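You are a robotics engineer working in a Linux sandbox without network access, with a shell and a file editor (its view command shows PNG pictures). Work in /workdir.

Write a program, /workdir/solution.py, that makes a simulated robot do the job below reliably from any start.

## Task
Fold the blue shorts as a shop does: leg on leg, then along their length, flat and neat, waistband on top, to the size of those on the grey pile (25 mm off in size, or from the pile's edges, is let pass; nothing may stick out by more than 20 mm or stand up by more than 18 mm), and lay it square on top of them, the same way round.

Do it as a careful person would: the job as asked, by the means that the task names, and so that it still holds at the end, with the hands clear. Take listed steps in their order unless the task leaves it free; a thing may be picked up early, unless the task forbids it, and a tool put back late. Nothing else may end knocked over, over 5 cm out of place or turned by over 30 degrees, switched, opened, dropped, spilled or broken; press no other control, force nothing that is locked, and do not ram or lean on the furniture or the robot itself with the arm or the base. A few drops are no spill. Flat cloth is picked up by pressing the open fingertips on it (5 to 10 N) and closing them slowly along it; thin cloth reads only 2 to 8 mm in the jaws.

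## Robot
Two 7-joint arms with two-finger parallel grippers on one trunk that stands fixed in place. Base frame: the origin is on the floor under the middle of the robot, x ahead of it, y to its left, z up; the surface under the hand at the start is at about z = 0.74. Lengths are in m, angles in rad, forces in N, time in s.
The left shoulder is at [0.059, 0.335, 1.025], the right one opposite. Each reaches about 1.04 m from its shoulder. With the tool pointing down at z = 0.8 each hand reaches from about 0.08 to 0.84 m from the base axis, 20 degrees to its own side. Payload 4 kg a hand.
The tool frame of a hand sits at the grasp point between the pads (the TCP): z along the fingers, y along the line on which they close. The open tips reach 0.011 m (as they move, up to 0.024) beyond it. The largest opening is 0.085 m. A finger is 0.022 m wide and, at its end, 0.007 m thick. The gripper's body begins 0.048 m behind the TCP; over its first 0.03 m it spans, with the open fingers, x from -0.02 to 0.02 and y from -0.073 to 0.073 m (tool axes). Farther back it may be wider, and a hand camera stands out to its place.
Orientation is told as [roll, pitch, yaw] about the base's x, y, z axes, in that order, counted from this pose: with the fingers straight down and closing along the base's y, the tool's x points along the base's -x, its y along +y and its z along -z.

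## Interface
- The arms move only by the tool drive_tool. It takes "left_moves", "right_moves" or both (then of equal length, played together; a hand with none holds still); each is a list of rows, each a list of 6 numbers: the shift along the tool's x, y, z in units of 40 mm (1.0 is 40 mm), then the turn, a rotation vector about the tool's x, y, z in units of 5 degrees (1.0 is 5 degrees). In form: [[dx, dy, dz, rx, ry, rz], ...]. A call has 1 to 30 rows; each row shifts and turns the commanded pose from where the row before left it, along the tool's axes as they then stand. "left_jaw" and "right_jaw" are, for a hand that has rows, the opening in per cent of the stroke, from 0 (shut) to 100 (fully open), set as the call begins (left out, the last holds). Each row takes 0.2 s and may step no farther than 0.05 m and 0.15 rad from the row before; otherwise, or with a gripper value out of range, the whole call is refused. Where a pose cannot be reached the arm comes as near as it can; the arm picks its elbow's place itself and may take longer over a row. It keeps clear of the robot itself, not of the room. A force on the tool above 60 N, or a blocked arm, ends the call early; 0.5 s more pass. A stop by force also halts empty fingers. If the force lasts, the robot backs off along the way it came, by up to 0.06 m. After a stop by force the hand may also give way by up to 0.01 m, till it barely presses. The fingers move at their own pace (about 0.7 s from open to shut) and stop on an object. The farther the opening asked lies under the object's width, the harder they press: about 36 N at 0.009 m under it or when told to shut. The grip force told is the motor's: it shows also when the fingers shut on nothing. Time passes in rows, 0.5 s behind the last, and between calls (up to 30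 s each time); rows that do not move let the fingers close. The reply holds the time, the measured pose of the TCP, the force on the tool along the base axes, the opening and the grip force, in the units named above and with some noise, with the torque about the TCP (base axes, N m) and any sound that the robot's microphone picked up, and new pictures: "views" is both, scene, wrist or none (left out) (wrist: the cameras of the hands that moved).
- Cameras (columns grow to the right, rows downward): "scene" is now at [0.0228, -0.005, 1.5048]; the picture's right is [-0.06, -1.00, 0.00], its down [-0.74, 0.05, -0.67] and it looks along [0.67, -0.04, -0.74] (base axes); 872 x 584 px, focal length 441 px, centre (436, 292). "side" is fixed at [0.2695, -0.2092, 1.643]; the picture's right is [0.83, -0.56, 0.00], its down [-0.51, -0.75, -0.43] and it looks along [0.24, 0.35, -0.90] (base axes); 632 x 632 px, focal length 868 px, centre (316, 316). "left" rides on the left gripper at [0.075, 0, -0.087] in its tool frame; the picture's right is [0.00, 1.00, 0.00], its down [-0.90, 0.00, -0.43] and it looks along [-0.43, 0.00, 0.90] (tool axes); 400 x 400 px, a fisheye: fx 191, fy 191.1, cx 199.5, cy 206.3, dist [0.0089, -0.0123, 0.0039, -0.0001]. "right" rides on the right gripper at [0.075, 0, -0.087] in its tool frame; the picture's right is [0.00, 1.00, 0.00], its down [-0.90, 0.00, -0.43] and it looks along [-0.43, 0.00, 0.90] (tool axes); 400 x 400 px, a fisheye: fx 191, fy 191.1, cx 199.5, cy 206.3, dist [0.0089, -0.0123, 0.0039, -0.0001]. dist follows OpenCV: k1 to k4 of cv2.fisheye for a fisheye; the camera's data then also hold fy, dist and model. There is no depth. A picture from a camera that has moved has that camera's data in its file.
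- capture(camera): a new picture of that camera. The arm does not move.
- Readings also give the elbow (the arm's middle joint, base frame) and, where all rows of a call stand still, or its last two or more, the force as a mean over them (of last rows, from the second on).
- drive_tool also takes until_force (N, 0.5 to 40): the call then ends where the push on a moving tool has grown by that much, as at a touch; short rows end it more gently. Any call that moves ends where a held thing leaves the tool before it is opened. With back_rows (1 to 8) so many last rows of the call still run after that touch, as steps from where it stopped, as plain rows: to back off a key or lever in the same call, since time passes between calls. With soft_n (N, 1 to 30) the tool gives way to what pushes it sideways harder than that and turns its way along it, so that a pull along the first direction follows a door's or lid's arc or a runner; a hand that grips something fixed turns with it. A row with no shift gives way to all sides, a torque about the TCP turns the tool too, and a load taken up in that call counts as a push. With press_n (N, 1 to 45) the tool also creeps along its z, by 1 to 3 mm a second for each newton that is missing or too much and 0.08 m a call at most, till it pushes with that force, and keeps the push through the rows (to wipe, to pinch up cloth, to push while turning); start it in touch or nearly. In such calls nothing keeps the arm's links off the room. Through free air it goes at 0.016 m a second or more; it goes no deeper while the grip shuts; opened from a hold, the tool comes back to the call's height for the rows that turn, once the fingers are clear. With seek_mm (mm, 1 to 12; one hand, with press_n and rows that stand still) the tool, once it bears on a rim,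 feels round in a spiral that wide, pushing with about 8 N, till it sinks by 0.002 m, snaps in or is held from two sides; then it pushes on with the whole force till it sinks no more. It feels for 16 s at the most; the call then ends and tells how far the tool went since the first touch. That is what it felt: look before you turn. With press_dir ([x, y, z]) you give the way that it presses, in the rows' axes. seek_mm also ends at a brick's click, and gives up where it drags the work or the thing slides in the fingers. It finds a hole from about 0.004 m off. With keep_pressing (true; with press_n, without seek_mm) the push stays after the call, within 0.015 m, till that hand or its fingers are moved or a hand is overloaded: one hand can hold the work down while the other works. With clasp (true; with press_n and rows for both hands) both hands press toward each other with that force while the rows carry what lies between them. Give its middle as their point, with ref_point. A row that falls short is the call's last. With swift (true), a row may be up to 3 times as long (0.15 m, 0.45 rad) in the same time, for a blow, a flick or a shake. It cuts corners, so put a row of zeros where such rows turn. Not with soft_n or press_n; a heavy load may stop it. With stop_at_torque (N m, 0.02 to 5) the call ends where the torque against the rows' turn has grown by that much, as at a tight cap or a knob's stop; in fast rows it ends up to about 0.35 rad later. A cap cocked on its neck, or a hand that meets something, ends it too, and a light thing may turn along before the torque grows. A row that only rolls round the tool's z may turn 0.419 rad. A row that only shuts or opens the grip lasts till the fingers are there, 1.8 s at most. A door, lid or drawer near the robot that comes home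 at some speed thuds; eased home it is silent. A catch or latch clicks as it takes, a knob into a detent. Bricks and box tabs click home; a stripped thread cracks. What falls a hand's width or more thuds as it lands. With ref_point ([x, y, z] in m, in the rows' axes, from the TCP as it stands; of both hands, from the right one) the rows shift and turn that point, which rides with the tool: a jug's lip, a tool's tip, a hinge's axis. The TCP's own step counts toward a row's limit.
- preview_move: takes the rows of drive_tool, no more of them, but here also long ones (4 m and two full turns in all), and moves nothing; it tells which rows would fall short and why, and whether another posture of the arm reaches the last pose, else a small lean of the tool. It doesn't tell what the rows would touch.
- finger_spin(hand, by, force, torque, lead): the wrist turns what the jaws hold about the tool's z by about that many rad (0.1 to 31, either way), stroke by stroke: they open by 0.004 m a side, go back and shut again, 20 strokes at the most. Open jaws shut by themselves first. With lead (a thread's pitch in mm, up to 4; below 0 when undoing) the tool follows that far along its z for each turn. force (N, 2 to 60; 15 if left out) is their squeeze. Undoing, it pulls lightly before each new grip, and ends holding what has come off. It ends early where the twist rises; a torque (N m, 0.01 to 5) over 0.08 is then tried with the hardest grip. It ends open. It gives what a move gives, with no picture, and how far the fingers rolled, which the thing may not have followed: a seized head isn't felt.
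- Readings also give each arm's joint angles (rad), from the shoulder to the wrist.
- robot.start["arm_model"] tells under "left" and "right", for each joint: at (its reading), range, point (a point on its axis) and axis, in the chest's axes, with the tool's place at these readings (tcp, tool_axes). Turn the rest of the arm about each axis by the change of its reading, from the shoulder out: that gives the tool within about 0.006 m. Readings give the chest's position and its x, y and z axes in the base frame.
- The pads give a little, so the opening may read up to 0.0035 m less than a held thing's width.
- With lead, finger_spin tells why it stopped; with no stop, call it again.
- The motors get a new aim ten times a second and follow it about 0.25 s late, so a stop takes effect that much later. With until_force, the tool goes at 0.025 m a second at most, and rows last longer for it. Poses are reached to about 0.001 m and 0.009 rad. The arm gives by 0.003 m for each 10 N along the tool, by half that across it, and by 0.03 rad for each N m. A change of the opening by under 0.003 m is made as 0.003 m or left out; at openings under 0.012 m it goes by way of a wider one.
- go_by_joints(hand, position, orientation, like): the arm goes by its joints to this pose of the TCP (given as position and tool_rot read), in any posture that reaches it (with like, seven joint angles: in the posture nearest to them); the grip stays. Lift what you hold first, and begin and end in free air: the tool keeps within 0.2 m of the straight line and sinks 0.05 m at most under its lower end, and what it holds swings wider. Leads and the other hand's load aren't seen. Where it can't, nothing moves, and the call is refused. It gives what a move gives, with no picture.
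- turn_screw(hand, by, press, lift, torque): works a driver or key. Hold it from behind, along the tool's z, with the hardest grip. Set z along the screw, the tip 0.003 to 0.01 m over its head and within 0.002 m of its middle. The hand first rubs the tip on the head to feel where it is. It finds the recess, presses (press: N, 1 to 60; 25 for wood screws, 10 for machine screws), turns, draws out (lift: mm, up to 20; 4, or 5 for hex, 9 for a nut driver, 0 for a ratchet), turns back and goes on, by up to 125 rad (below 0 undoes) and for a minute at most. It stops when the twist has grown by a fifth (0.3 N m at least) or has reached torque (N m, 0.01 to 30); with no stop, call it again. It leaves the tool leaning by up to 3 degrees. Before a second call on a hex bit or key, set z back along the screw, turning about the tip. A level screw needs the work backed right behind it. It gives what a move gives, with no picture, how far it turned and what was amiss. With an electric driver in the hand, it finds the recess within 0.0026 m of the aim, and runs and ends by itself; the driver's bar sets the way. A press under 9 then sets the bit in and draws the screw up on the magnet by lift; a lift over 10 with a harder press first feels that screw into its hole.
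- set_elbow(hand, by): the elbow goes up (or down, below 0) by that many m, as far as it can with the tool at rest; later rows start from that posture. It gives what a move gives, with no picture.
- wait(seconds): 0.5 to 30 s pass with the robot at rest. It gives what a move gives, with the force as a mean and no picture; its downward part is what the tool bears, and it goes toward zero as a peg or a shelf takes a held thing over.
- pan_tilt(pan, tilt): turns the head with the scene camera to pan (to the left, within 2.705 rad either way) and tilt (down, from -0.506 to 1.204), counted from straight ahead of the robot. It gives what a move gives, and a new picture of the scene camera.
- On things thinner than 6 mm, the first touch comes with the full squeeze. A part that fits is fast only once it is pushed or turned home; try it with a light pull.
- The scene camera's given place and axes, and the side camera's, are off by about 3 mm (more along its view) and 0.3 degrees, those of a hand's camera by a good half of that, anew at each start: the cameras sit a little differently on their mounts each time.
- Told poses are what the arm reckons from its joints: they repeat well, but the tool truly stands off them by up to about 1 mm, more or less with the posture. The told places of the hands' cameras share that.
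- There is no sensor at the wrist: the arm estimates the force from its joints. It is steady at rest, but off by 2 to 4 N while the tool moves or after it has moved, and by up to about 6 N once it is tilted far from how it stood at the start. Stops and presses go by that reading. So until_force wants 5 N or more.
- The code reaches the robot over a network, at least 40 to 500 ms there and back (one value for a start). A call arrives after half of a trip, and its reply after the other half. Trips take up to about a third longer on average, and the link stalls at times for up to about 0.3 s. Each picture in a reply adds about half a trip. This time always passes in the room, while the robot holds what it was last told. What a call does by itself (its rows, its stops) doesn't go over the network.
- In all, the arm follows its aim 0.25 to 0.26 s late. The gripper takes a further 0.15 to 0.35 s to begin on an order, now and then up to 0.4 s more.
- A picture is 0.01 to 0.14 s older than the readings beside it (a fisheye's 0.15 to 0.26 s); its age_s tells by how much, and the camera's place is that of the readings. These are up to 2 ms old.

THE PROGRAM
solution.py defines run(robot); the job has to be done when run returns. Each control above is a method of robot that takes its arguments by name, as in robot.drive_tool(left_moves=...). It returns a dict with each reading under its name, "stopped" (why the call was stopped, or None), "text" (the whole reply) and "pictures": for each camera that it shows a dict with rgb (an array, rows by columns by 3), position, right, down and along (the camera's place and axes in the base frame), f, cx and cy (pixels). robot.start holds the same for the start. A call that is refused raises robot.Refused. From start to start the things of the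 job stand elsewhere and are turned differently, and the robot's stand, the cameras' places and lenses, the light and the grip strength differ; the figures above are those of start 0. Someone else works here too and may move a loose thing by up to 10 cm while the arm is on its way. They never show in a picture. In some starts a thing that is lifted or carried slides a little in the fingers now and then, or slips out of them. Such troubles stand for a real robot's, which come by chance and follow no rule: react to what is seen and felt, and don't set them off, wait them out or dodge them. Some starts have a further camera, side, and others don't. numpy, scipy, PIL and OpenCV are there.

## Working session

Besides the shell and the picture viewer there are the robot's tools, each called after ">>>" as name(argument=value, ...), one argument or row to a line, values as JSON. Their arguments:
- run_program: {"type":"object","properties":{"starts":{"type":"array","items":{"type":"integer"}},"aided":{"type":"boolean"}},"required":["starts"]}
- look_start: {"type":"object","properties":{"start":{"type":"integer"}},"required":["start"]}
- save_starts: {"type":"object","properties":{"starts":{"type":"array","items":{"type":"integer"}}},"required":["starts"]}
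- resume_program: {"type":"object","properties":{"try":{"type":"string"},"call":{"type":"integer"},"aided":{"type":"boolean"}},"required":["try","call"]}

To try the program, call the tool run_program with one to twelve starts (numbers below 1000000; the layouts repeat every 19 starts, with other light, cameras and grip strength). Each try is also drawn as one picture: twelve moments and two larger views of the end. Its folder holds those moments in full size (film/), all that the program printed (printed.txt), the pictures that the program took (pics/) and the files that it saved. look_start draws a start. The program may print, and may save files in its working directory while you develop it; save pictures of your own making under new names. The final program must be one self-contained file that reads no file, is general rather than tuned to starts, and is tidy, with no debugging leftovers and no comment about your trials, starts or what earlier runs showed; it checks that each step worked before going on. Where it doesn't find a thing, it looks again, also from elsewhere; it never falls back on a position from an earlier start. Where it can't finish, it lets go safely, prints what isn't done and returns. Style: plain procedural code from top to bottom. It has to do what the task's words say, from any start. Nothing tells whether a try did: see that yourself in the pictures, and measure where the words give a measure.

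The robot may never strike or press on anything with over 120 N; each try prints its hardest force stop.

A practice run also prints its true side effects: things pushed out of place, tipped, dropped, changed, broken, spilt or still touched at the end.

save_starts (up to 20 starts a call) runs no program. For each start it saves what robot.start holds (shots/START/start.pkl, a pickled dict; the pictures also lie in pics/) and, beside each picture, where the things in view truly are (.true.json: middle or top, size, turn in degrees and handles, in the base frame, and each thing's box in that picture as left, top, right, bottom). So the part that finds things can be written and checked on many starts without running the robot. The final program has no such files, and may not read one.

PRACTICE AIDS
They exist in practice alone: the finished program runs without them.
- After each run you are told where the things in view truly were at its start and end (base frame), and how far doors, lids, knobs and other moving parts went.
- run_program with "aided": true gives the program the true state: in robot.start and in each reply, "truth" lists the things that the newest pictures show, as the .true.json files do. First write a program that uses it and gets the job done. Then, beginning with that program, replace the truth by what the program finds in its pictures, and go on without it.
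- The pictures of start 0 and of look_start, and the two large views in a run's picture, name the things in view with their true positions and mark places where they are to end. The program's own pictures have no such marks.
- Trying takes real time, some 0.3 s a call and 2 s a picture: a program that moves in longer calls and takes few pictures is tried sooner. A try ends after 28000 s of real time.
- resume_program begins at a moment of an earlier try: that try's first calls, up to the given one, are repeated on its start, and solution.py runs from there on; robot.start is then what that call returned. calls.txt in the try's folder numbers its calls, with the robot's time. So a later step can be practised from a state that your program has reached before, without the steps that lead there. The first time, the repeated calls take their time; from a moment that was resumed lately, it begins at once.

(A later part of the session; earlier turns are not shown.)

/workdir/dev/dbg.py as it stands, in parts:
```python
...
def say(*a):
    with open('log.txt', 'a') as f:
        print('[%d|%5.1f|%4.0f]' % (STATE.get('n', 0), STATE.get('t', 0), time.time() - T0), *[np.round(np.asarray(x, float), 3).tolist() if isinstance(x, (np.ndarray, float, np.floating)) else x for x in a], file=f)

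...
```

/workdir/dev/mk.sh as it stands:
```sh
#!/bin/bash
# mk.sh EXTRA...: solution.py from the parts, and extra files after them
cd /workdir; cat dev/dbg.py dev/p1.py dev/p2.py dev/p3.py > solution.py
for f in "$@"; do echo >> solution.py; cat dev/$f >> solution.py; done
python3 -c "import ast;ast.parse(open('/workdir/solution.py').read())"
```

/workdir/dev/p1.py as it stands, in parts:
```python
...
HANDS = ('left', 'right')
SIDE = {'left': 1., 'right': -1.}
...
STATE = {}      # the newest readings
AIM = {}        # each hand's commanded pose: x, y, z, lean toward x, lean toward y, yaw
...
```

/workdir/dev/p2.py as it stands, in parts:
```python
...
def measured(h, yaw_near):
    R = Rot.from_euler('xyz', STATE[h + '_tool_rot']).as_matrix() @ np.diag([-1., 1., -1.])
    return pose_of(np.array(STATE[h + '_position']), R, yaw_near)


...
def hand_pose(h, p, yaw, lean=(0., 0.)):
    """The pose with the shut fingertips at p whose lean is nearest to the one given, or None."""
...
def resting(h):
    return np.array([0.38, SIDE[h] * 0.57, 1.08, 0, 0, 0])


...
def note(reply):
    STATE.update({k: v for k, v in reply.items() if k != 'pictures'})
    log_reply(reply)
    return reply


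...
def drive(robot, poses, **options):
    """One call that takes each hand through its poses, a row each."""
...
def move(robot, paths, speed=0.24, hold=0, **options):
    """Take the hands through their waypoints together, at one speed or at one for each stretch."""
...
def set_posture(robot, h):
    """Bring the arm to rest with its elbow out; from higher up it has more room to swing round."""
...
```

View /workdir/dev/v.png

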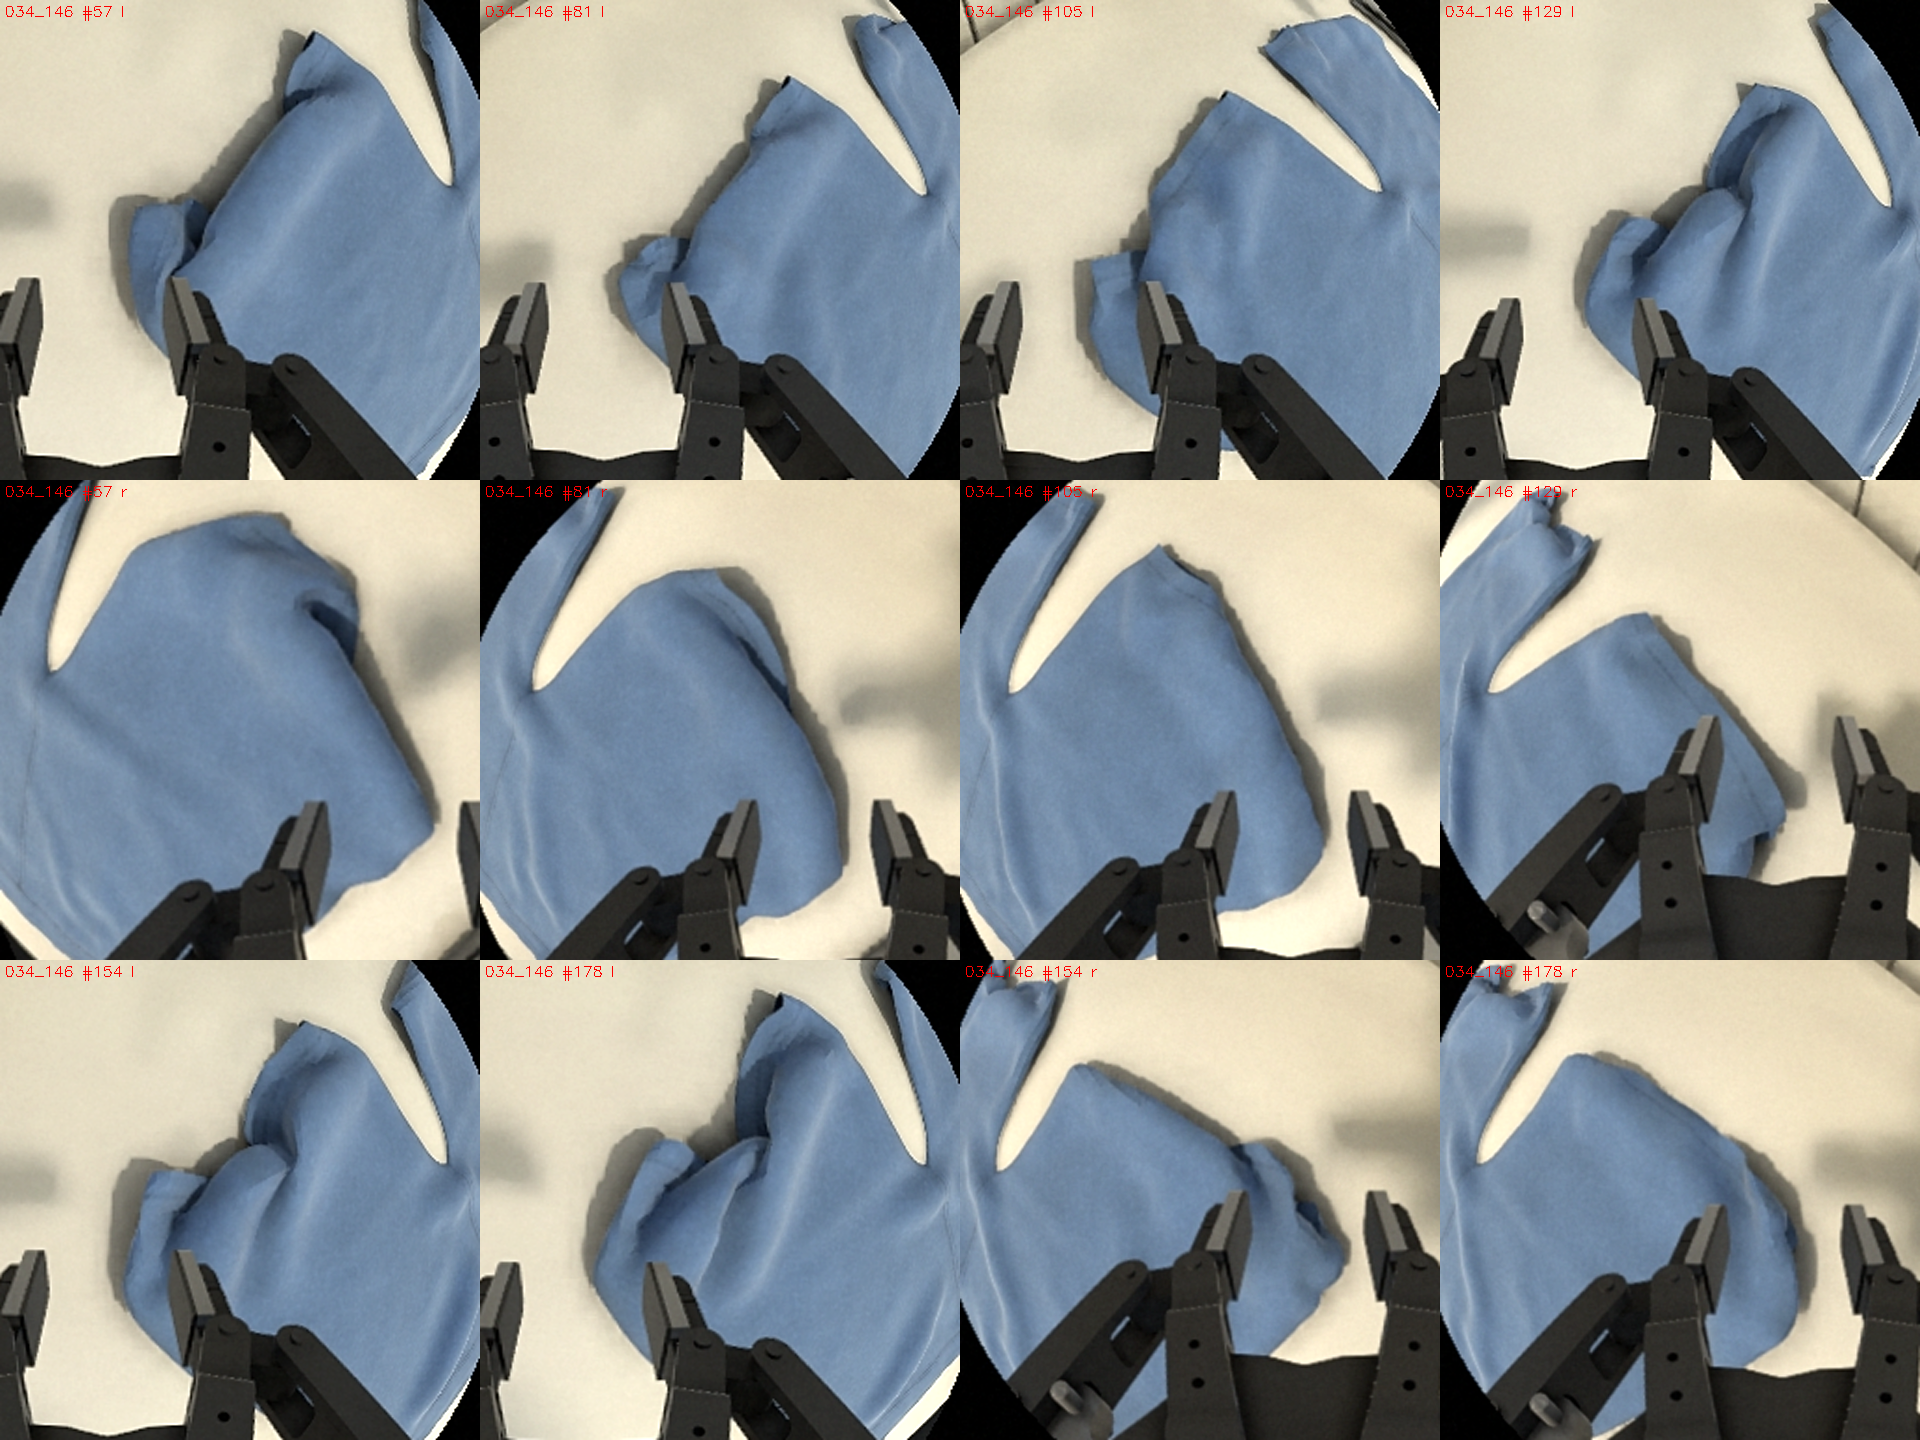

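```bash
cd /workdir; cat > dev/t_sw.py <<'E'
import re,sys,glob,ast,numpy as np
rows=[]
for d in sorted(sum([glob.glob('/workdir/runs/%s_start*'%r) for r in sys.argv[1:]],[])):
    try: L=open(d+'/log.txt').read().split('\n')
    except: continue
    T=lambda l: float(l.split('|')[1])
    D=[l for l in L if '  drive ' in l]
    # latency: shortest extra of plain moves
    ex=[]
    for a,b in zip(D[:-1],D[1:]):
        if int(b[1:].split('|')[0])==int(a[1:].split('|')[0])+1 and re.search(r'drive \d+   \(',b): ex.append(T(b)-T(a)-0.2*int(b.split('drive')[1].split()[0]))
    lat=np.percentile(ex,25) if ex else 0
    k=0
    for i,l in enumerate(L):
        if 'HANG 1.26' in l:
            trav=float(l.split()[-1]); prev=l; sw=None; legs=[]; st=None
            for m in L[i+1:i+60]:
                if '  drive' in m and sw is None:
                    n=int(m.split('drive')[1].split()[0])
                    if n>10 and 'swift' in m: sw=(n,T(m)-T(prev)-lat,m,prev)
                    else: prev=m
                if 'STATE' in m:
                    if st: break
                    st=m
                if '] leg' in m and len(legs)<2: legs.append([float(x) for x in re.findall(r'-?\d+\.?\d*',m.split('leg')[1])][1:])
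                if 'pinch' in m and st: break
            if not sw or not st: continue
            k+=1
            a=float(st.split('STATE')[1].split()[2])
            end=re.findall(r"\('[lr]', (\[[^\]]*\])",sw[2]); e=[ast.literal_eval(x) for x in end]
            ok=len(legs)==2 and all(g[4]<0.425-0.02*s and g[5]<.44 and g[1]-g[3]>.215 and min(g[0],g[2])>.43+.005*s for g,s in zip(legs,(1,-1)))
            ml=min([min(g[0],g[2]) for g in legs]) if legs else 0
            rows.append((d[14:].replace('start',''),int(d.split('start')[1])%19,k,trav,sw[0],sw[1],e[0][0],(e[0][1]+e[1][1])/2,a,ok,ml,legs))
for r in rows: print('%-8s L%-2d #%d trav %.3f rows %d dur %.1f x %.2f mid %.2f area %.3f %s minlen %.3f'%(r[:9]+('OK ' if r[9] else '-- ',r[10])), ' '.join('%.2f/%.2f/w%.3f'%(g[4],g[5],g[1]-g[3]) for g in r[11]))
E
python3 dev/t_sw.py 029 030 031 032 033 034
```

```text
030_114  L0  #1 trav 0.570 rows 19 dur 4.7 x 0.41 mid 0.09 area 0.219 OK  minlen 0.462 0.27/0.29/w0.243 0.32/0.28/w0.246
030_60   L3  #1 trav 0.570 rows 18 dur 4.5 x 0.41 mid 0.02 area 0.224 OK  minlen 0.465 0.23/0.31/w0.236 0.34/0.31/w0.244
030_63   L6  #1 trav 0.570 rows 18 dur 4.6 x 0.41 mid 0.06 area 0.220 OK  minlen 0.451 0.27/0.30/w0.235 0.28/0.36/w0.239
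030_64   L7  #1 trav 0.570 rows 18 dur 4.8 x 0.41 mid 0.09 area 0.222 OK  minlen 0.465 0.24/0.36/w0.220 0.27/0.28/w0.238
030_66   L9  #1 trav 0.470 rows 17 dur 4.3 x 0.41 mid 0.33 area 0.221 OK  minlen 0.455 0.26/0.33/w0.241 0.25/0.27/w0.237
030_67   L10 #1 trav 0.450 rows 17 dur 4.0 x 0.52 mid 0.13 area 0.204 --  minlen 0.000 
030_67   L10 #2 trav 0.470 rows 18 dur 4.4 x 0.52 mid 0.13 area 0.199 --  minlen 0.000 
030_67   L10 #3 trav 0.470 rows 17 dur 4.1 x 0.52 mid 0.13 area 0.222 --  minlen 0.467 0.34/0.27/w0.210 0.33/0.31/w0.234
030_69   L12 #1 trav 0.570 rows 18 dur 4.6 x 0.42 mid 0.08 area 0.218 --  minlen 0.457 0.19/0.28/w0.207 0.30/0.36/w0.229
030_69   L12 #2 trav 0.570 rows 18 dur 4.6 x 0.42 mid 0.08 area 0.220 OK  minlen 0.466 0.25/0.28/w0.227 0.31/0.36/w0.225
030_70   L13 #1 trav 0.490 rows 17 dur 4.4 x 0.41 mid 0.33 area 0.212 --  minlen 0.428 0.33/0.34/w0.221 0.22/0.28/w0.241
030_70   L13 #2 trav 0.490 rows 17 dur 4.3 x 0.41 mid 0.33 area 0.216 OK  minlen 0.438 0.25/0.35/w0.240 0.37/0.28/w0.243
030_71   L14 #1 trav 0.510 rows 18 dur 4.5 x 0.47 mid 0.14 area 0.215 OK  minlen 0.456 0.23/0.33/w0.222 0.20/0.30/w0.235
030_73   L16 #1 trav 0.570 rows 18 dur 4.7 x 0.41 mid 0.09 area 0.226 --  minlen 0.466 0.30/0.35/w0.210 0.20/0.30/w0.249
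030_73   L16 #2 trav 0.570 rows 18 dur 4.8 x 0.41 mid 0.09 area 0.231 OK  minlen 0.468 0.40/0.38/w0.222 0.30/0.31/w0.253
030_73   L16 #3 trav 0.570 rows 18 dur 4.9 x 0.41 mid 0.09 area 0.218 OK  minlen 0.455 0.36/0.28/w0.239 0.18/0.34/w0.244
030_74   L17 #1 trav 0.470 rows 17 dur 4.2 x 0.41 mid 0.33 area 0.207 --  minlen 0.000 
030_74   L17 #2 trav 0.470 rows 17 dur 4.4 x 0.41 mid 0.33 area 0.216 OK  minlen 0.442 0.24/0.31/w0.242 0.34/0.32/w0.238
030_75   L18 #1 trav 0.570 rows 18 dur 5.5 x 0.41 mid 0.09 area 0.223 OK  minlen 0.459 0.27/0.35/w0.237 0.29/0.28/w0.239
032_77   L1  #1 trav 0.570 rows 18 dur 5.1 x 0.41 mid 0.09 area 0.219 OK  minlen 0.466 0.29/0.31/w0.240 0.31/0.28/w0.220
032_77   L1  #2 trav 0.570 rows 18 dur 5.0 x 0.41 mid 0.09 area 0.224 OK  minlen 0.466 0.19/0.31/w0.240 0.25/0.31/w0.245
032_77   L1  #3 trav 0.570 rows 18 dur 4.9 x 0.41 mid 0.09 area 0.213 OK  minlen 0.448 0.29/0.31/w0.225 0.24/0.32/w0.222
032_79   L3  #1 trav 0.570 rows 18 dur 4.5 x 0.41 mid 0.02 area 0.220 OK  minlen 0.463 0.27/0.30/w0.232 0.28/0.30/w0.231
032_79   L3  #2 trav 0.570 rows 18 dur 5.3 x 0.41 mid 0.02 area 0.217 OK  minlen 0.458 0.29/0.31/w0.235 0.19/0.34/w0.241
032_80   L4  #1 trav 0.570 rows 18 dur 4.9 x 0.41 mid 0.09 area 0.214 OK  minlen 0.447 0.27/0.32/w0.230 0.39/0.30/w0.227
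032_80   L4  #2 trav 0.570 rows 18 dur 4.7 x 0.41 mid 0.09 area 0.131 --  minlen 0.000 
032_81   L5  #1 trav 0.570 rows 18 dur 4.9 x 0.42 mid 0.08 area 0.222 OK  minlen 0.465 0.23/0.30/w0.246 0.25/0.29/w0.243
032_81   L5  #2 trav 0.570 rows 18 dur 5.0 x 0.42 mid 0.08 area 0.225 OK  minlen 0.469 0.26/0.33/w0.236 0.30/0.30/w0.237
032_81   L5  #3 trav 0.570 rows 18 dur 4.6 x 0.42 mid 0.08 area 0.224 OK  minlen 0.459 0.24/0.30/w0.246 0.33/0.32/w0.225
032_82   L6  #1 trav 0.570 rows 18 dur 4.7 x 0.41 mid 0.07 area 0.215 --  minlen 0.000 
032_82   L6  #2 trav 0.570 rows 18 dur 4.8 x 0.41 mid 0.07 area 0.222 --  minlen 0.475 0.29/0.29/w0.243 0.21/0.29/w0.199
032_82   L6  #3 trav 0.570 rows 18 dur 4.6 x 0.41 mid 0.07 area 0.228 OK  minlen 0.473 0.30/0.33/w0.249 0.29/0.27/w0.240
032_82   L6  #4 trav 0.570 rows 18 dur 4.6 x 0.41 mid 0.07 area 0.226 OK  minlen 0.467 0.30/0.29/w0.234 0.27/0.33/w0.238
032_84   L8  #1 trav 0.570 rows 18 dur 4.7 x 0.41 mid 0.14 area 0.220 OK  minlen 0.453 0.38/0.33/w0.221 0.18/0.31/w0.238
032_84   L8  #2 trav 0.570 rows 18 dur 5.3 x 0.41 mid 0.14 area 0.228 OK  minlen 0.471 0.36/0.30/w0.234 0.26/0.29/w0.247
032_86   L10 #1 trav 0.470 rows 17 dur 4.4 x 0.52 mid 0.12 area 0.207 --  minlen 0.000 
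032_86   L10 #2 trav 0.470 rows 17 dur 4.4 x 0.52 mid 0.12 area 0.189 --  minlen 0.000 
032_86   L10 #3 trav 0.470 rows 17 dur 4.4 x 0.52 mid 0.12 area 0.204 --  minlen 0.441 0.28/0.28/w0.170 0.34/0.31/w0.219
032_86   L10 #4 trav 0.470 rows 17 dur 4.3 x 0.52 mid 0.12 area 0.195 --  minlen 0.000 
032_87   L11 #1 trav 0.570 rows 18 dur 4.8 x 0.41 mid 0.09 area 0.223 OK  minlen 0.462 0.23/0.32/w0.230 0.22/0.28/w0.240
032_91   L15 #1 trav 0.570 rows 18 dur 4.9 x 0.41 mid 0.09 area 0.220 --  minlen 0.463 0.20/0.32/w0.234 0.36/0.31/w0.207
032_91   L15 #2 trav 0.570 rows 18 dur 4.9 x 0.41 mid 0.09 area 0.223 --  minlen 0.000 
032_91   L15 #3 trav 0.570 rows 18 dur 4.7 x 0.41 mid 0.09 area 0.224 --  minlen 0.462 0.32/0.33/w0.231 0.46/0.29/w0.222
032_91   L15 #4 trav 0.570 rows 18 dur 4.8 x 0.41 mid 0.09 area 0.213 --  minlen 0.434 0.44/0.33/w0.183 0.40/0.30/w0.230
032_91   L15 #5 trav 0.570 rows 18 dur 4.7 x 0.41 mid 0.09 area 0.218 OK  minlen 0.457 0.39/0.30/w0.225 0.30/0.31/w0.236
033_100  L5  #1 trav 0.570 rows 18 dur 4.8 x 0.42 mid 0.08 area 0.228 OK  minlen 0.473 0.20/0.29/w0.249 0.18/0.30/w0.250
033_101  L6  #1 trav 0.570 rows 18 dur 4.6 x 0.41 mid 0.07 area 0.222 OK  minlen 0.455 0.38/0.31/w0.229 0.31/0.28/w0.234
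033_103  L8  #1 trav 0.570 rows 19 dur 5.1 x 0.41 mid 0.15 area 0.218 --  minlen 0.391 0.52/0.30/w0.203 0.32/0.33/w0.229
033_103  L8  #2 trav 0.570 rows 19 dur 5.5 x 0.41 mid 0.15 area 0.191 --  minlen 0.000 
033_103  L8  #3 trav 0.570 rows 19 dur 5.1 x 0.41 mid 0.15 area 0.216 --  minlen 0.458 0.22/0.30/w0.190 0.42/0.30/w0.225
033_103  L8  #4 trav 0.570 rows 19 dur 5.6 x 0.41 mid 0.15 area 0.221 --  minlen 0.443 0.36/0.27/w0.227 0.45/0.31/w0.223
033_104  L9  #1 trav 0.495 rows 18 dur 5.6 x 0.41 mid 0.33 area 0.203 --  minlen 0.343 0.29/0.44/w0.218 0.35/0.28/w0.259
033_104  L9  #2 trav 0.495 rows 18 dur 5.7 x 0.41 mid 0.33 area 0.221 OK  minlen 0.453 0.24/0.29/w0.236 0.24/0.36/w0.220
033_104  L9  #3 trav 0.495 rows 18 dur 5.6 x 0.41 mid 0.33 area 0.223 --  minlen 0.429 0.45/0.39/w0.236 0.35/0.26/w0.206
033_104  L9  #4 trav 0.490 rows 17 dur 4.5 x 0.41 mid 0.33 area 0.226 --  minlen 0.470 0.25/0.38/w0.244 0.39/0.28/w0.196
033_104  L9  #5 trav 0.495 rows 18 dur 5.4 x 0.41 mid 0.33 area 0.229 --  minlen 0.447 0.34/0.40/w0.248 0.48/0.35/w0.212
033_105  L10 #1 trav 0.470 rows 18 dur 5.4 x 0.52 mid 0.12 area 0.205 --  minlen 0.000 
033_105  L10 #2 trav 0.465 rows 18 dur 4.9 x 0.52 mid 0.12 area 0.215 OK  minlen 0.440 0.25/0.34/w0.251 0.31/0.35/w0.220
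033_105  L10 #3 trav 0.465 rows 18 dur 4.8 x 0.52 mid 0.12 area 0.158 --  minlen 0.000 
033_107  L12 #1 trav 0.570 rows 18 dur 5.0 x 0.41 mid 0.07 area 0.224 OK  minlen 0.459 0.32/0.30/w0.248 0.27/0.33/w0.224
033_108  L13 #1 trav 0.485 rows 18 dur 5.3 x 0.41 mid 0.33 area 0.212 --  minlen 0.448 0.21/0.33/w0.235 0.34/0.28/w0.212
033_108  L13 #2 trav 0.485 rows 17 dur 4.5 x 0.41 mid 0.33 area 0.215 OK  minlen 0.452 0.28/0.30/w0.231 0.41/0.34/w0.218
033_110  L15 #1 trav 0.570 rows 18 dur 4.8 x 0.41 mid 0.09 area 0.223 OK  minlen 0.462 0.26/0.36/w0.235 0.22/0.27/w0.243
033_112  L17 #1 trav 0.485 rows 17 dur 4.5 x 0.41 mid 0.33 area 0.215 OK  minlen 0.441 0.33/0.32/w0.240 0.27/0.31/w0.245
033_96   L1  #1 trav 0.570 rows 18 dur 5.7 x 0.41 mid 0.09 area 0.222 OK  minlen 0.459 0.22/0.33/w0.227 0.27/0.31/w0.220
033_96   L1  #2 trav 0.570 rows 18 dur 4.8 x 0.41 mid 0.09 area 0.224 OK  minlen 0.474 0.22/0.28/w0.230 0.29/0.29/w0.222
033_99   L4  #1 trav 0.570 rows 18 dur 4.7 x 0.41 mid 0.09 area 0.209 --  minlen 0.459 0.28/0.35/w0.223 0.41/0.32/w0.127
033_99   L4  #2 trav 0.570 rows 18 dur 5.5 x 0.41 mid 0.09 area 0.224 OK  minlen 0.461 0.32/0.38/w0.217 0.39/0.28/w0.216
034_117  L3  #1 trav 0.570 rows 18 dur 4.5 x 0.41 mid 0.02 area 0.219 OK  minlen 0.448 0.21/0.31/w0.224 0.37/0.27/w0.250
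034_123  L9  #1 trav 0.560 rows 18 dur 5.0 x 0.41 mid 0.18 area 0.217 --  minlen 0.458 0.36/0.31/w0.242 0.42/0.34/w0.200
034_123  L9  #2 trav 0.560 rows 18 dur 4.9 x 0.41 mid 0.18 area 0.221 OK  minlen 0.456 0.34/0.30/w0.239 0.32/0.31/w0.237
034_124  L10 #1 trav 0.485 rows 18 dur 5.3 x 0.51 mid 0.12 area 0.188 --  minlen 0.000 
034_124  L10 #2 trav 0.485 rows 18 dur 5.3 x 0.51 mid 0.12 area 0.197 --  minlen 0.000 
034_124  L10 #3 trav 0.485 rows 18 dur 5.7 x 0.51 mid 0.12 area 0.209 --  minlen 0.419 0.30/0.35/w0.242 0.46/0.32/w0.171
034_124  L10 #4 trav 0.485 rows 18 dur 5.7 x 0.51 mid 0.12 area 0.216 --  minlen 0.417 0.28/0.37/w0.237 0.31/0.25/w0.199
034_124  L10 #5 trav 0.485 rows 18 dur 6.9 x 0.51 mid 0.12 area 0.224 --  minlen 0.456 0.31/0.36/w0.242 0.28/0.26/w0.208
034_125  L11 #1 trav 0.570 rows 18 dur 4.7 x 0.42 mid 0.10 area 0.226 OK  minlen 0.465 0.20/0.31/w0.255 0.21/0.32/w0.236
034_127  L13 #1 trav 0.560 rows 18 dur 4.5 x 0.41 mid 0.19 area 0.227 OK  minlen 0.461 0.24/0.32/w0.250 0.26/0.30/w0.255
034_128  L14 #1 trav 0.525 rows 18 dur 6.5 x 0.46 mid 0.14 area 0.213 --  minlen 0.407 0.25/0.40/w0.252 0.37/0.44/w0.230
034_128  L14 #2 trav 0.525 rows 18 dur 5.2 x 0.46 mid 0.14 area 0.219 --  minlen 0.456 0.33/0.32/w0.211 0.31/0.36/w0.223
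034_128  L14 #3 trav 0.520 rows 18 dur 5.0 x 0.46 mid 0.14 area 0.197 --  minlen 0.000 
034_128  L14 #4 trav 0.520 rows 18 dur 5.4 x 0.46 mid 0.14 area 0.199 --  minlen 0.000 
034_128  L14 #5 trav 0.525 rows 18 dur 5.3 x 0.46 mid 0.14 area 0.221 --  minlen 0.453 0.44/0.32/w0.200 0.50/0.34/w0.171
034_128  L14 #6 trav 0.510 rows 17 dur 4.4 x 0.46 mid 0.14 area 0.226 --  minlen 0.463 0.45/0.33/w0.215 0.35/0.37/w0.220
034_131  L17 #1 trav 0.560 rows 19 dur 5.2 x 0.41 mid 0.19 area 0.218 OK  minlen 0.455 0.31/0.32/w0.235 0.28/0.30/w0.242
034_133  L0  #1 trav 0.570 rows 18 dur 5.6 x 0.41 mid 0.09 area 0.216 --  minlen 0.453 0.38/0.28/w0.183 0.39/0.33/w0.209
034_133  L0  #2 trav 0.570 rows 18 dur 4.9 x 0.41 mid 0.09 area 0.218 --  minlen 0.447 0.34/0.28/w0.195 0.32/0.30/w0.231
034_133  L0  #3 trav 0.570 rows 18 dur 4.8 x 0.41 mid 0.09 area 0.218 --  minlen 0.456 0.44/0.28/w0.211 0.39/0.32/w0.230
034_133  L0  #4 trav 0.570 rows 18 dur 4.9 x 0.41 mid 0.09 area 0.220 OK  minlen 0.462 0.40/0.28/w0.225 0.39/0.31/w0.230
034_142  L9  #1 trav 0.555 rows 18 dur 5.1 x 0.41 mid 0.20 area 0.223 --  minlen 0.467 0.34/0.28/w0.229 0.31/0.26/w0.211
034_142  L9  #2 trav 0.555 rows 18 dur 4.8 x 0.41 mid 0.20 area 0.224 OK  minlen 0.466 0.31/0.30/w0.240 0.29/0.26/w0.236
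034_142  L9  #3 trav 0.555 rows 18 dur 4.7 x 0.41 mid 0.20 area 0.229 OK  minlen 0.476 0.20/0.35/w0.239 0.24/0.32/w0.240
034_146  L13 #1 trav 0.555 rows 19 dur 5.8 x 0.41 mid 0.19 area 0.207 --  minlen 0.356 0.42/0.30/w0.205 0.43/0.49/w0.214
034_146  L13 #2 trav 0.555 rows 19 dur 5.8 x 0.41 mid 0.19 area 0.215 --  minlen 0.385 0.34/0.32/w0.214 0.51/0.47/w0.191
034_146  L13 #3 trav 0.555 rows 19 dur 6.1 x 0.41 mid 0.19 area 0.219 --  minlen 0.395 0.44/0.34/w0.203 0.49/0.33/w0.224
034_146  L13 #4 trav 0.555 rows 19 dur 5.7 x 0.41 mid 0.19 area 0.217 --  minlen 0.438 0.45/0.39/w0.205 0.31/0.41/w0.181
034_146  L13 #5 trav 0.555 rows 19 dur 5.7 x 0.41 mid 0.19 area 0.215 --  minlen 0.424 0.49/0.33/w0.194 0.44/0.39/w0.240
034_146  L13 #6 trav 0.555 rows 19 dur 5.5 x 0.41 mid 0.19 area 0.214 --  minlen 0.419 0.47/0.33/w0.190 0.45/0.38/w0.238
034_146  L13 #7 trav 0.555 rows 19 dur 5.7 x 0.41 mid 0.19 area 0.221 --  minlen 0.438 0.47/0.33/w0.195 0.46/0.33/w0.229
034_150  L17 #1 trav 0.555 rows 18 dur 4.9 x 0.41 mid 0.19 area 0.215 OK  minlen 0.451 0.26/0.33/w0.245 0.25/0.28/w0.237
```

```bash
cd /workdir; head -c 1500 runs/034_start146/calls.txt; echo; ls runs/034_start146; PX=400 COLS=5 HALF=0.33 python3 dev/pick.py 034_142:82:s:t 034_142:91:s:t 034_133:169:s:t 034_133:178:s:t 034_123:133:s:t 034_123:142:s:t 034_123:154:s:t 034_123:167:l:t 034_124:163:s:t 034_124:172:s:t 034_124:184:s:t 034_124:199:l:t 034_128:196:s:t 034_128:205:s:t 034_128:218:l:t 034_131:98:s:t 034_131:107:s:t 034_127:68:s:t 034_150:67:s:t 034_142:148:s:t
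```

```text
1 8.9 s go_by_joints
2 15.6 s go_by_joints
3 17.4 s pan_tilt
4 18.9 s pan_tilt
5 19.1 s capture
6 22.6 s drive_tool
7 25.6 s drive_tool
8 27.9 s drive_tool
9 33.3 s drive_tool
10 34.7 s drive_tool
11 37.4 s drive_tool
12 37.5 s capture
13 40.1 s drive_tool
14 42.1 s drive_tool
15 44.7 s drive_tool
16 44.8 s capture
17 46.9 s drive_tool
18 48.2 s drive_tool
19 49.9 s drive_tool
20 55.5 s drive_tool
21 59.5 s drive_tool
22 64.0 s drive_tool
23 64.0 s capture
24 65.4 s drive_tool
25 66.6 s drive_tool
26 67.6 s drive_tool
27 69.8 s drive_tool
28 71.2 s drive_tool
29 72.2 s drive_tool
30 75.0 s drive_tool
31 79.2 s drive_tool
32 84.0 s drive_tool
33 84.1 s capture
34 87.7 s drive_tool
35 89.1 s drive_tool
36 90.0 s drive_tool
37 91.8 s drive_tool
38 95.7 s drive_tool
39 96.9 s drive_tool
40 98.2 s drive_tool
41 102.4 s drive_tool
42 103.8 s drive_tool
43 105.0 s drive_tool
44 108.1 s drive_tool
45 108.2 s capture
46 111.2 s drive_tool
47 112.7 s drive_tool
48 113.7 s drive_tool
49 115.5 s drive_tool
50 120.5 s drive_tool
51 121.7 s drive_tool
52 128.1 s drive_tool
53 129.9 s drive_tool
54 131.7 s drive_tool
55 134.4 s drive_tool
56 134.5 s capture
57 137.6 s drive_tool
58 139.0 s drive_tool
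59 140.0 s drive_tool
60 141.4 s drive_tool
61 144.7 s drive_tool
62 145.9 s drive_tool
63 147.1 s drive_tool
64 151.2 s drive_tool
65 152.6 s drive_tool
66 153.6 s drive_tool
67 155.7 s drive_tool
68 158.6 s go_by_joints
69 158.7 s capture
70 161.8 s drive_tool
71 163.4 s drive_tool
72 164.4 s
calls.txt
film
film.png
log.txt
pics
printed.txt
solution.py
```

View /workdir/dev/v.png

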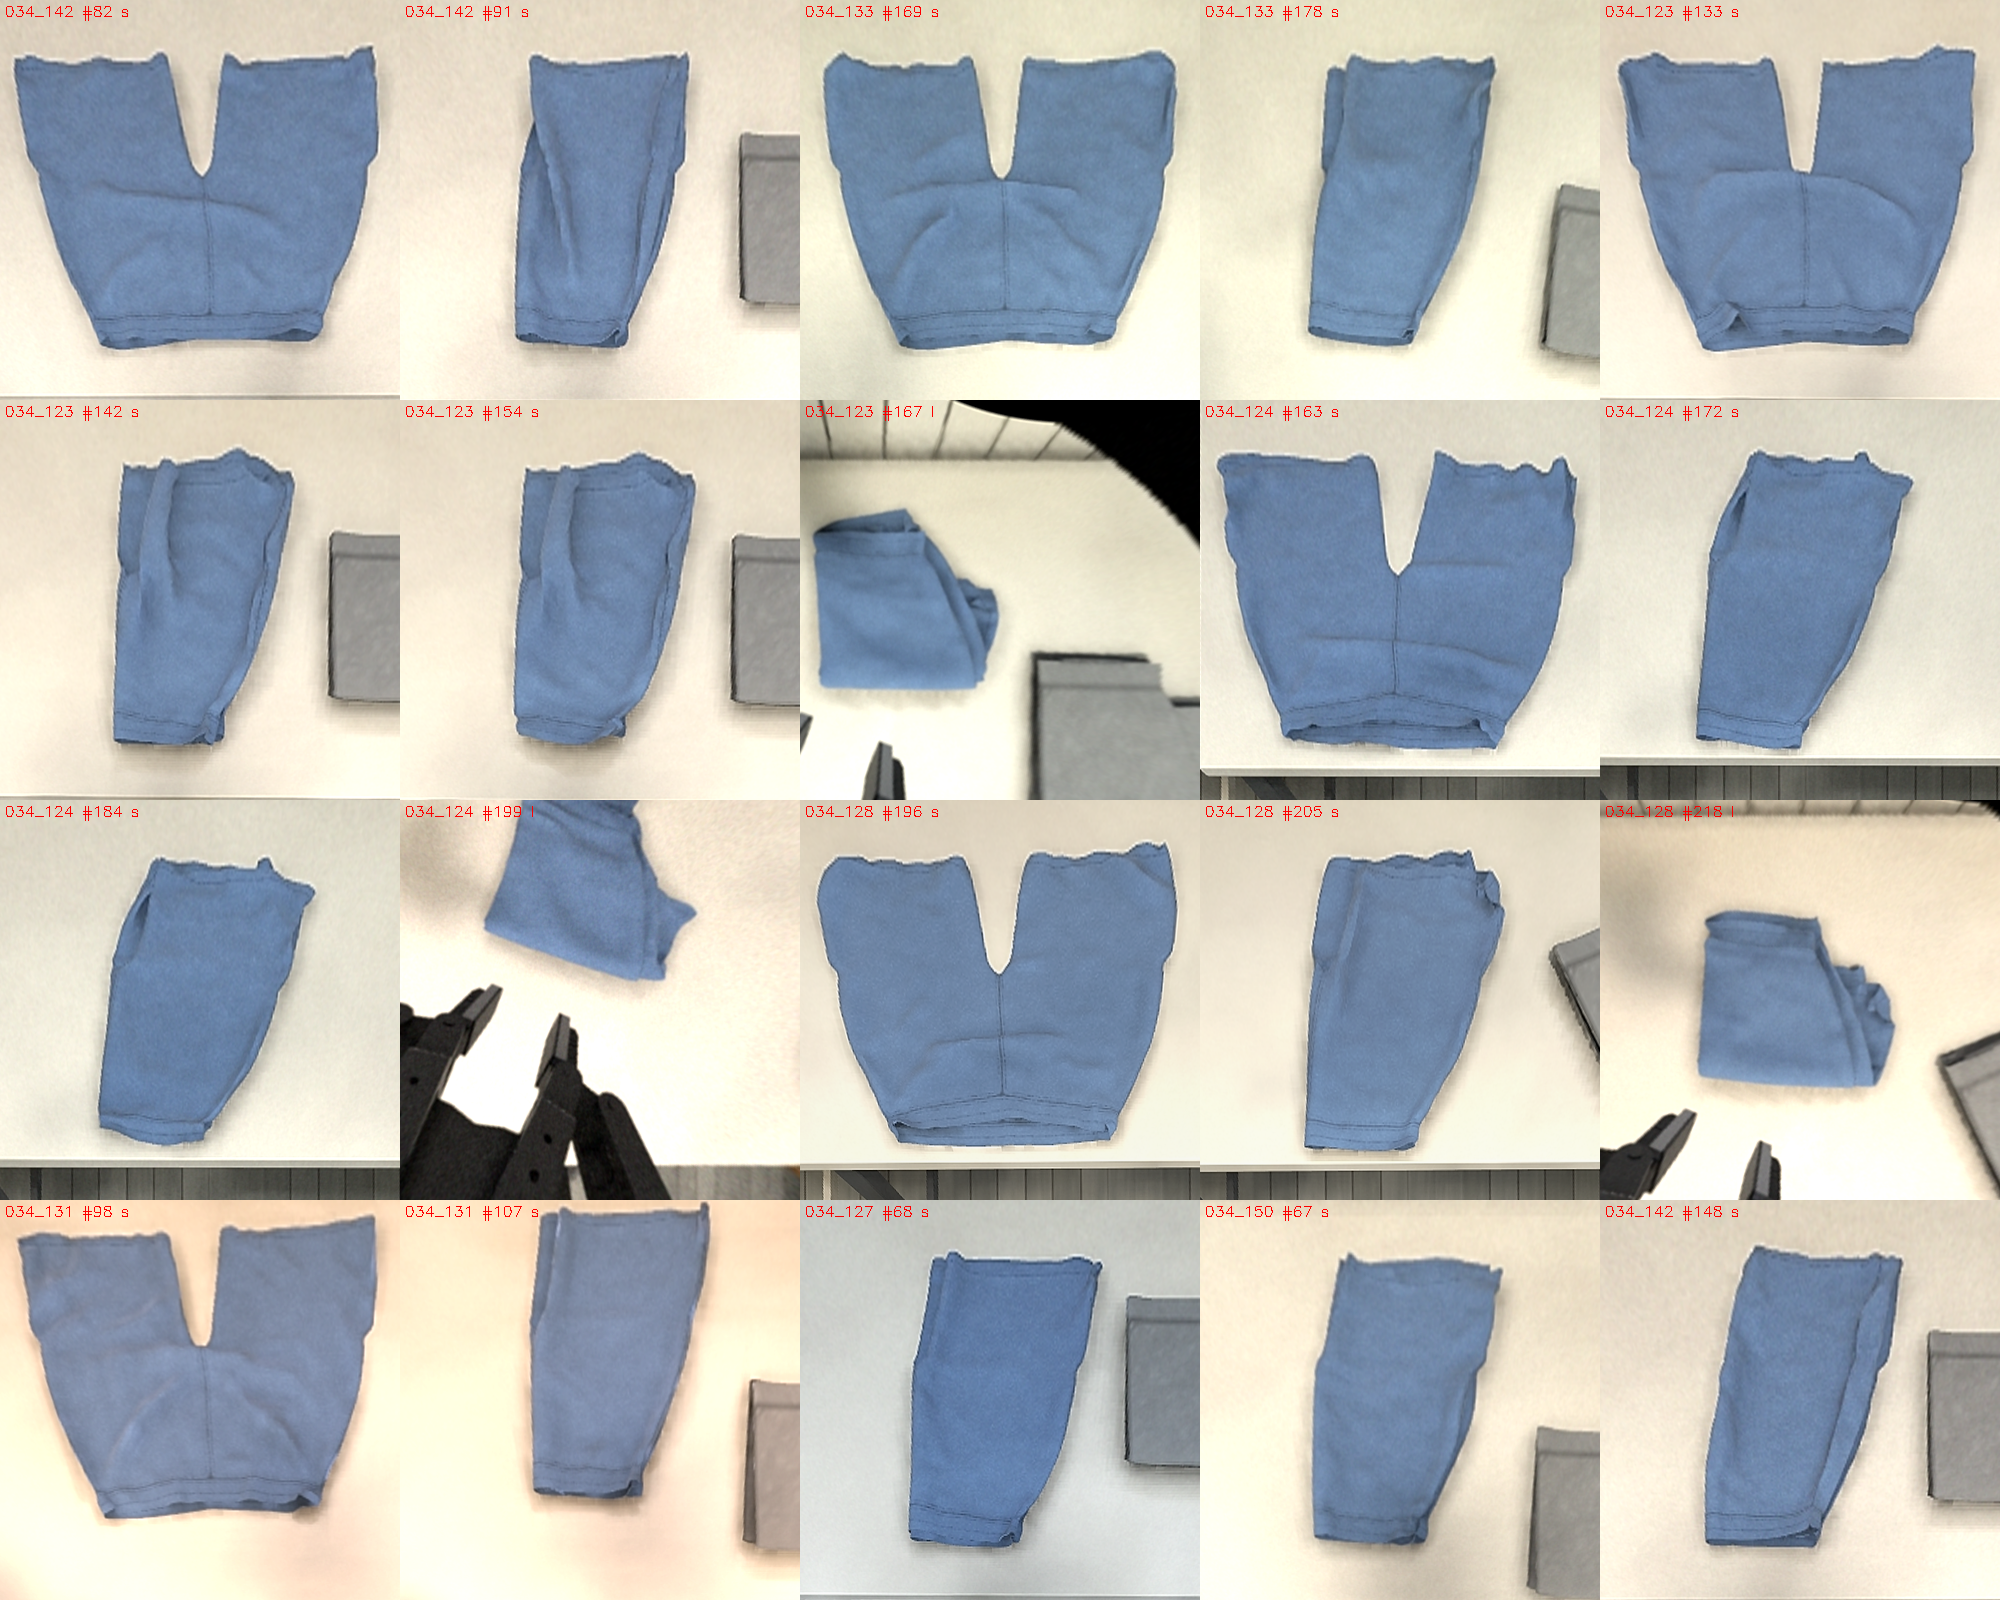

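```bash
cd /workdir; cat dev/e_arm.py | head -60; cat > dev/x8.py <<'E'
# ---- practice only: row timing
import json
def run(robot):
    note(robot.start)
    for h in HANDS:
        AIM[h] = measured(h, -SIDE[h] * (STATE[h + '_joint angles'][6] + 0.6))
        set_posture(robot, h)
    out = []
    def pose(h, x, z, mid=0.14, lean=(0., 0.)):
        return hand_pose(h, [x, mid + SIDE[h] * 0.16, z], -SIDE[h] * 1.57, lean)
    def test(h, A, B, n=12):
        move(robot, {h: [A]}, speed=0.4); qa = STATE[h + '_joint angles']
        move(robot, {h: [B]}, speed=0.24); qb = STATE[h + '_joint angles']
        t0 = STATE['t']
        try: drive(robot, {h: [A, B] * (n // 2)}, swift=True)
        except robot.Refused as e: say('refused', str(e)); return
        dt = STATE['t'] - t0
        out.append(dict(h=h, A=list(A), B=list(B), qa=qa, qb=qb, dt=dt, n=n))
        say('TEST', h, A, B, np.subtract(qb, qa), (dt - 0.65) / n)
    for h in HANDS:
        for x0, x1 in ((0.95, 0.9), (0.93, 0.86), (0.9, 0.82), (0.86, 0.77), (0.8, 0.7), (0.72, 0.6), (0.62, 0.48)):
            test(h, pose(h, x0, 1.26), pose(h, x1, 1.26))
        for x0, x1 in ((0.93, 0.88), (0.9, 0.83), (0.85, 0.76), (0.8, 0.68)):
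            l = pose(h, 0.93, 1.26)[3:5]
            test(h, pose(h, x0, 1.26, lean=l), pose(h, x1, 1.26, lean=l))
        for d in (0.15, 0.25, 0.35, 0.44):
            A = pose(h, 0.7, 1.1); test(h, A, A + [0, 0, 0, 0, 0, d])
        move(robot, {h: [resting(h)]}, speed=0.4)
    json.dump(out, open('timing.json', 'w'))
E
dev/mk.sh x8.py
```

```text
import os
def pose(h, tip, yaw, lean, least):
    out = unit(np.array(tip[:2]) - SHOULDER[h][:2])
    for t in sorted(np.arange(-0.9, 1.75, 0.03), key=abs):
        q = np.array([*tip, *(t * out + lean), yaw]); q[:3] -= 0.024 * frame(q)[:, 2]
        if least < wrist_gap(h, q) < 0.69 and wrist_bend(h, q) < 1.85: return q
    return q
def run(robot):
    begin(robot)
    st = int(os.getcwd().split('start')[1]); var = st // 19
    least = [0.28, 0.28, 0.36, 0.36, 0.32, 0.28][var]
    def show(tag): say(tag, *[(h[0], np.round(S[h + '_joint angles'], 2).tolist(), np.round(S[h + '_elbow'], 2).tolist()) for h in HANDS])
    show('start')
    parks = {h: pose(h, [0.4, SIDE[h] * 0.62, 1.05], 0., np.zeros(2), least) for h in HANDS}
    sw = dict(step=0.1, turn=0.3, swift=True) if var == 5 else {}
    move(robot, parks, **sw); show('park')
    for cyc in range(3):
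        if var in (1, 3) and cyc == 0:
            for h in HANDS: note(robot.set_elbow(hand=h, by=-0.08))
            show('elbow')
        m = [0.0, 0.15, -0.05][cyc]
        P = lambda u, z, half, lean: {h: pose(h, [u, m + SIDE[h] * half, z], 0., np.array([lean, 0.]), least) for h in HANDS}
        move(robot, P(0.72, 0.87, 0.17, 0), **sw); show('far')
        move(robot, P(0.9, 1.25, 0.15, 0.)); show('hang')
        ps = [P(0.9 - 0.58 * s, 0.87 + 0.38 * (1 - s) ** 1.4, 0.15, 0.55 * s) for s in np.linspace(0, 1, 8)]
        move(robot, {h: [p[h] for p in ps] for h in HANDS}); show('laid')
        move(robot, parks, **sw); show('park')
        move(robot, P(0.3, 0.87, 0.3, 0), **sw); show('near')
        ps = [P(0.3 + 0.55 * s * s, 0.87 + 0.38 * s, 0.29, 0.) for s in np.linspace(0, 1, 8)]
        move(robot, {h: [p[h] for p in ps] for h in HANDS}); show('hang2')
        move(robot, parks, **sw); show('park')
```

>>> run_program(
  starts=[146],
  aided=true,
)

```text
start 146: the program ran to its end; ended at 244 s after 94 calls; force stops 0; side effects: none; picture: runs/035_start146/film.png
truly, at the start (base frame, m): blue shorts middle [0.589, 0.291, 0.769], its own corners (two of the hem, then the upper outer ends) [[0.551, 0.378, 0.748], [0.491, 0.278, 0.741], [0.646, 0.24, 0.742], [0.605, 0.389, 0.745]], the middle of its top edge [0.696, 0.334, 0.742], 20% lying open; folded grey shorts middle [0.643, -0.095, 0.764], turned -84.0 degrees
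truly, at the end (base frame, m): blue shorts middle [0.589, 0.291, 0.769], its own corners (two of the hem, then the upper outer ends) [[0.551, 0.378, 0.748], [0.491, 0.278, 0.741], [0.646, 0.24, 0.742], [0.605, 0.389, 0.745]], the middle of its top edge [0.696, 0.334, 0.742], 20% lying open
```

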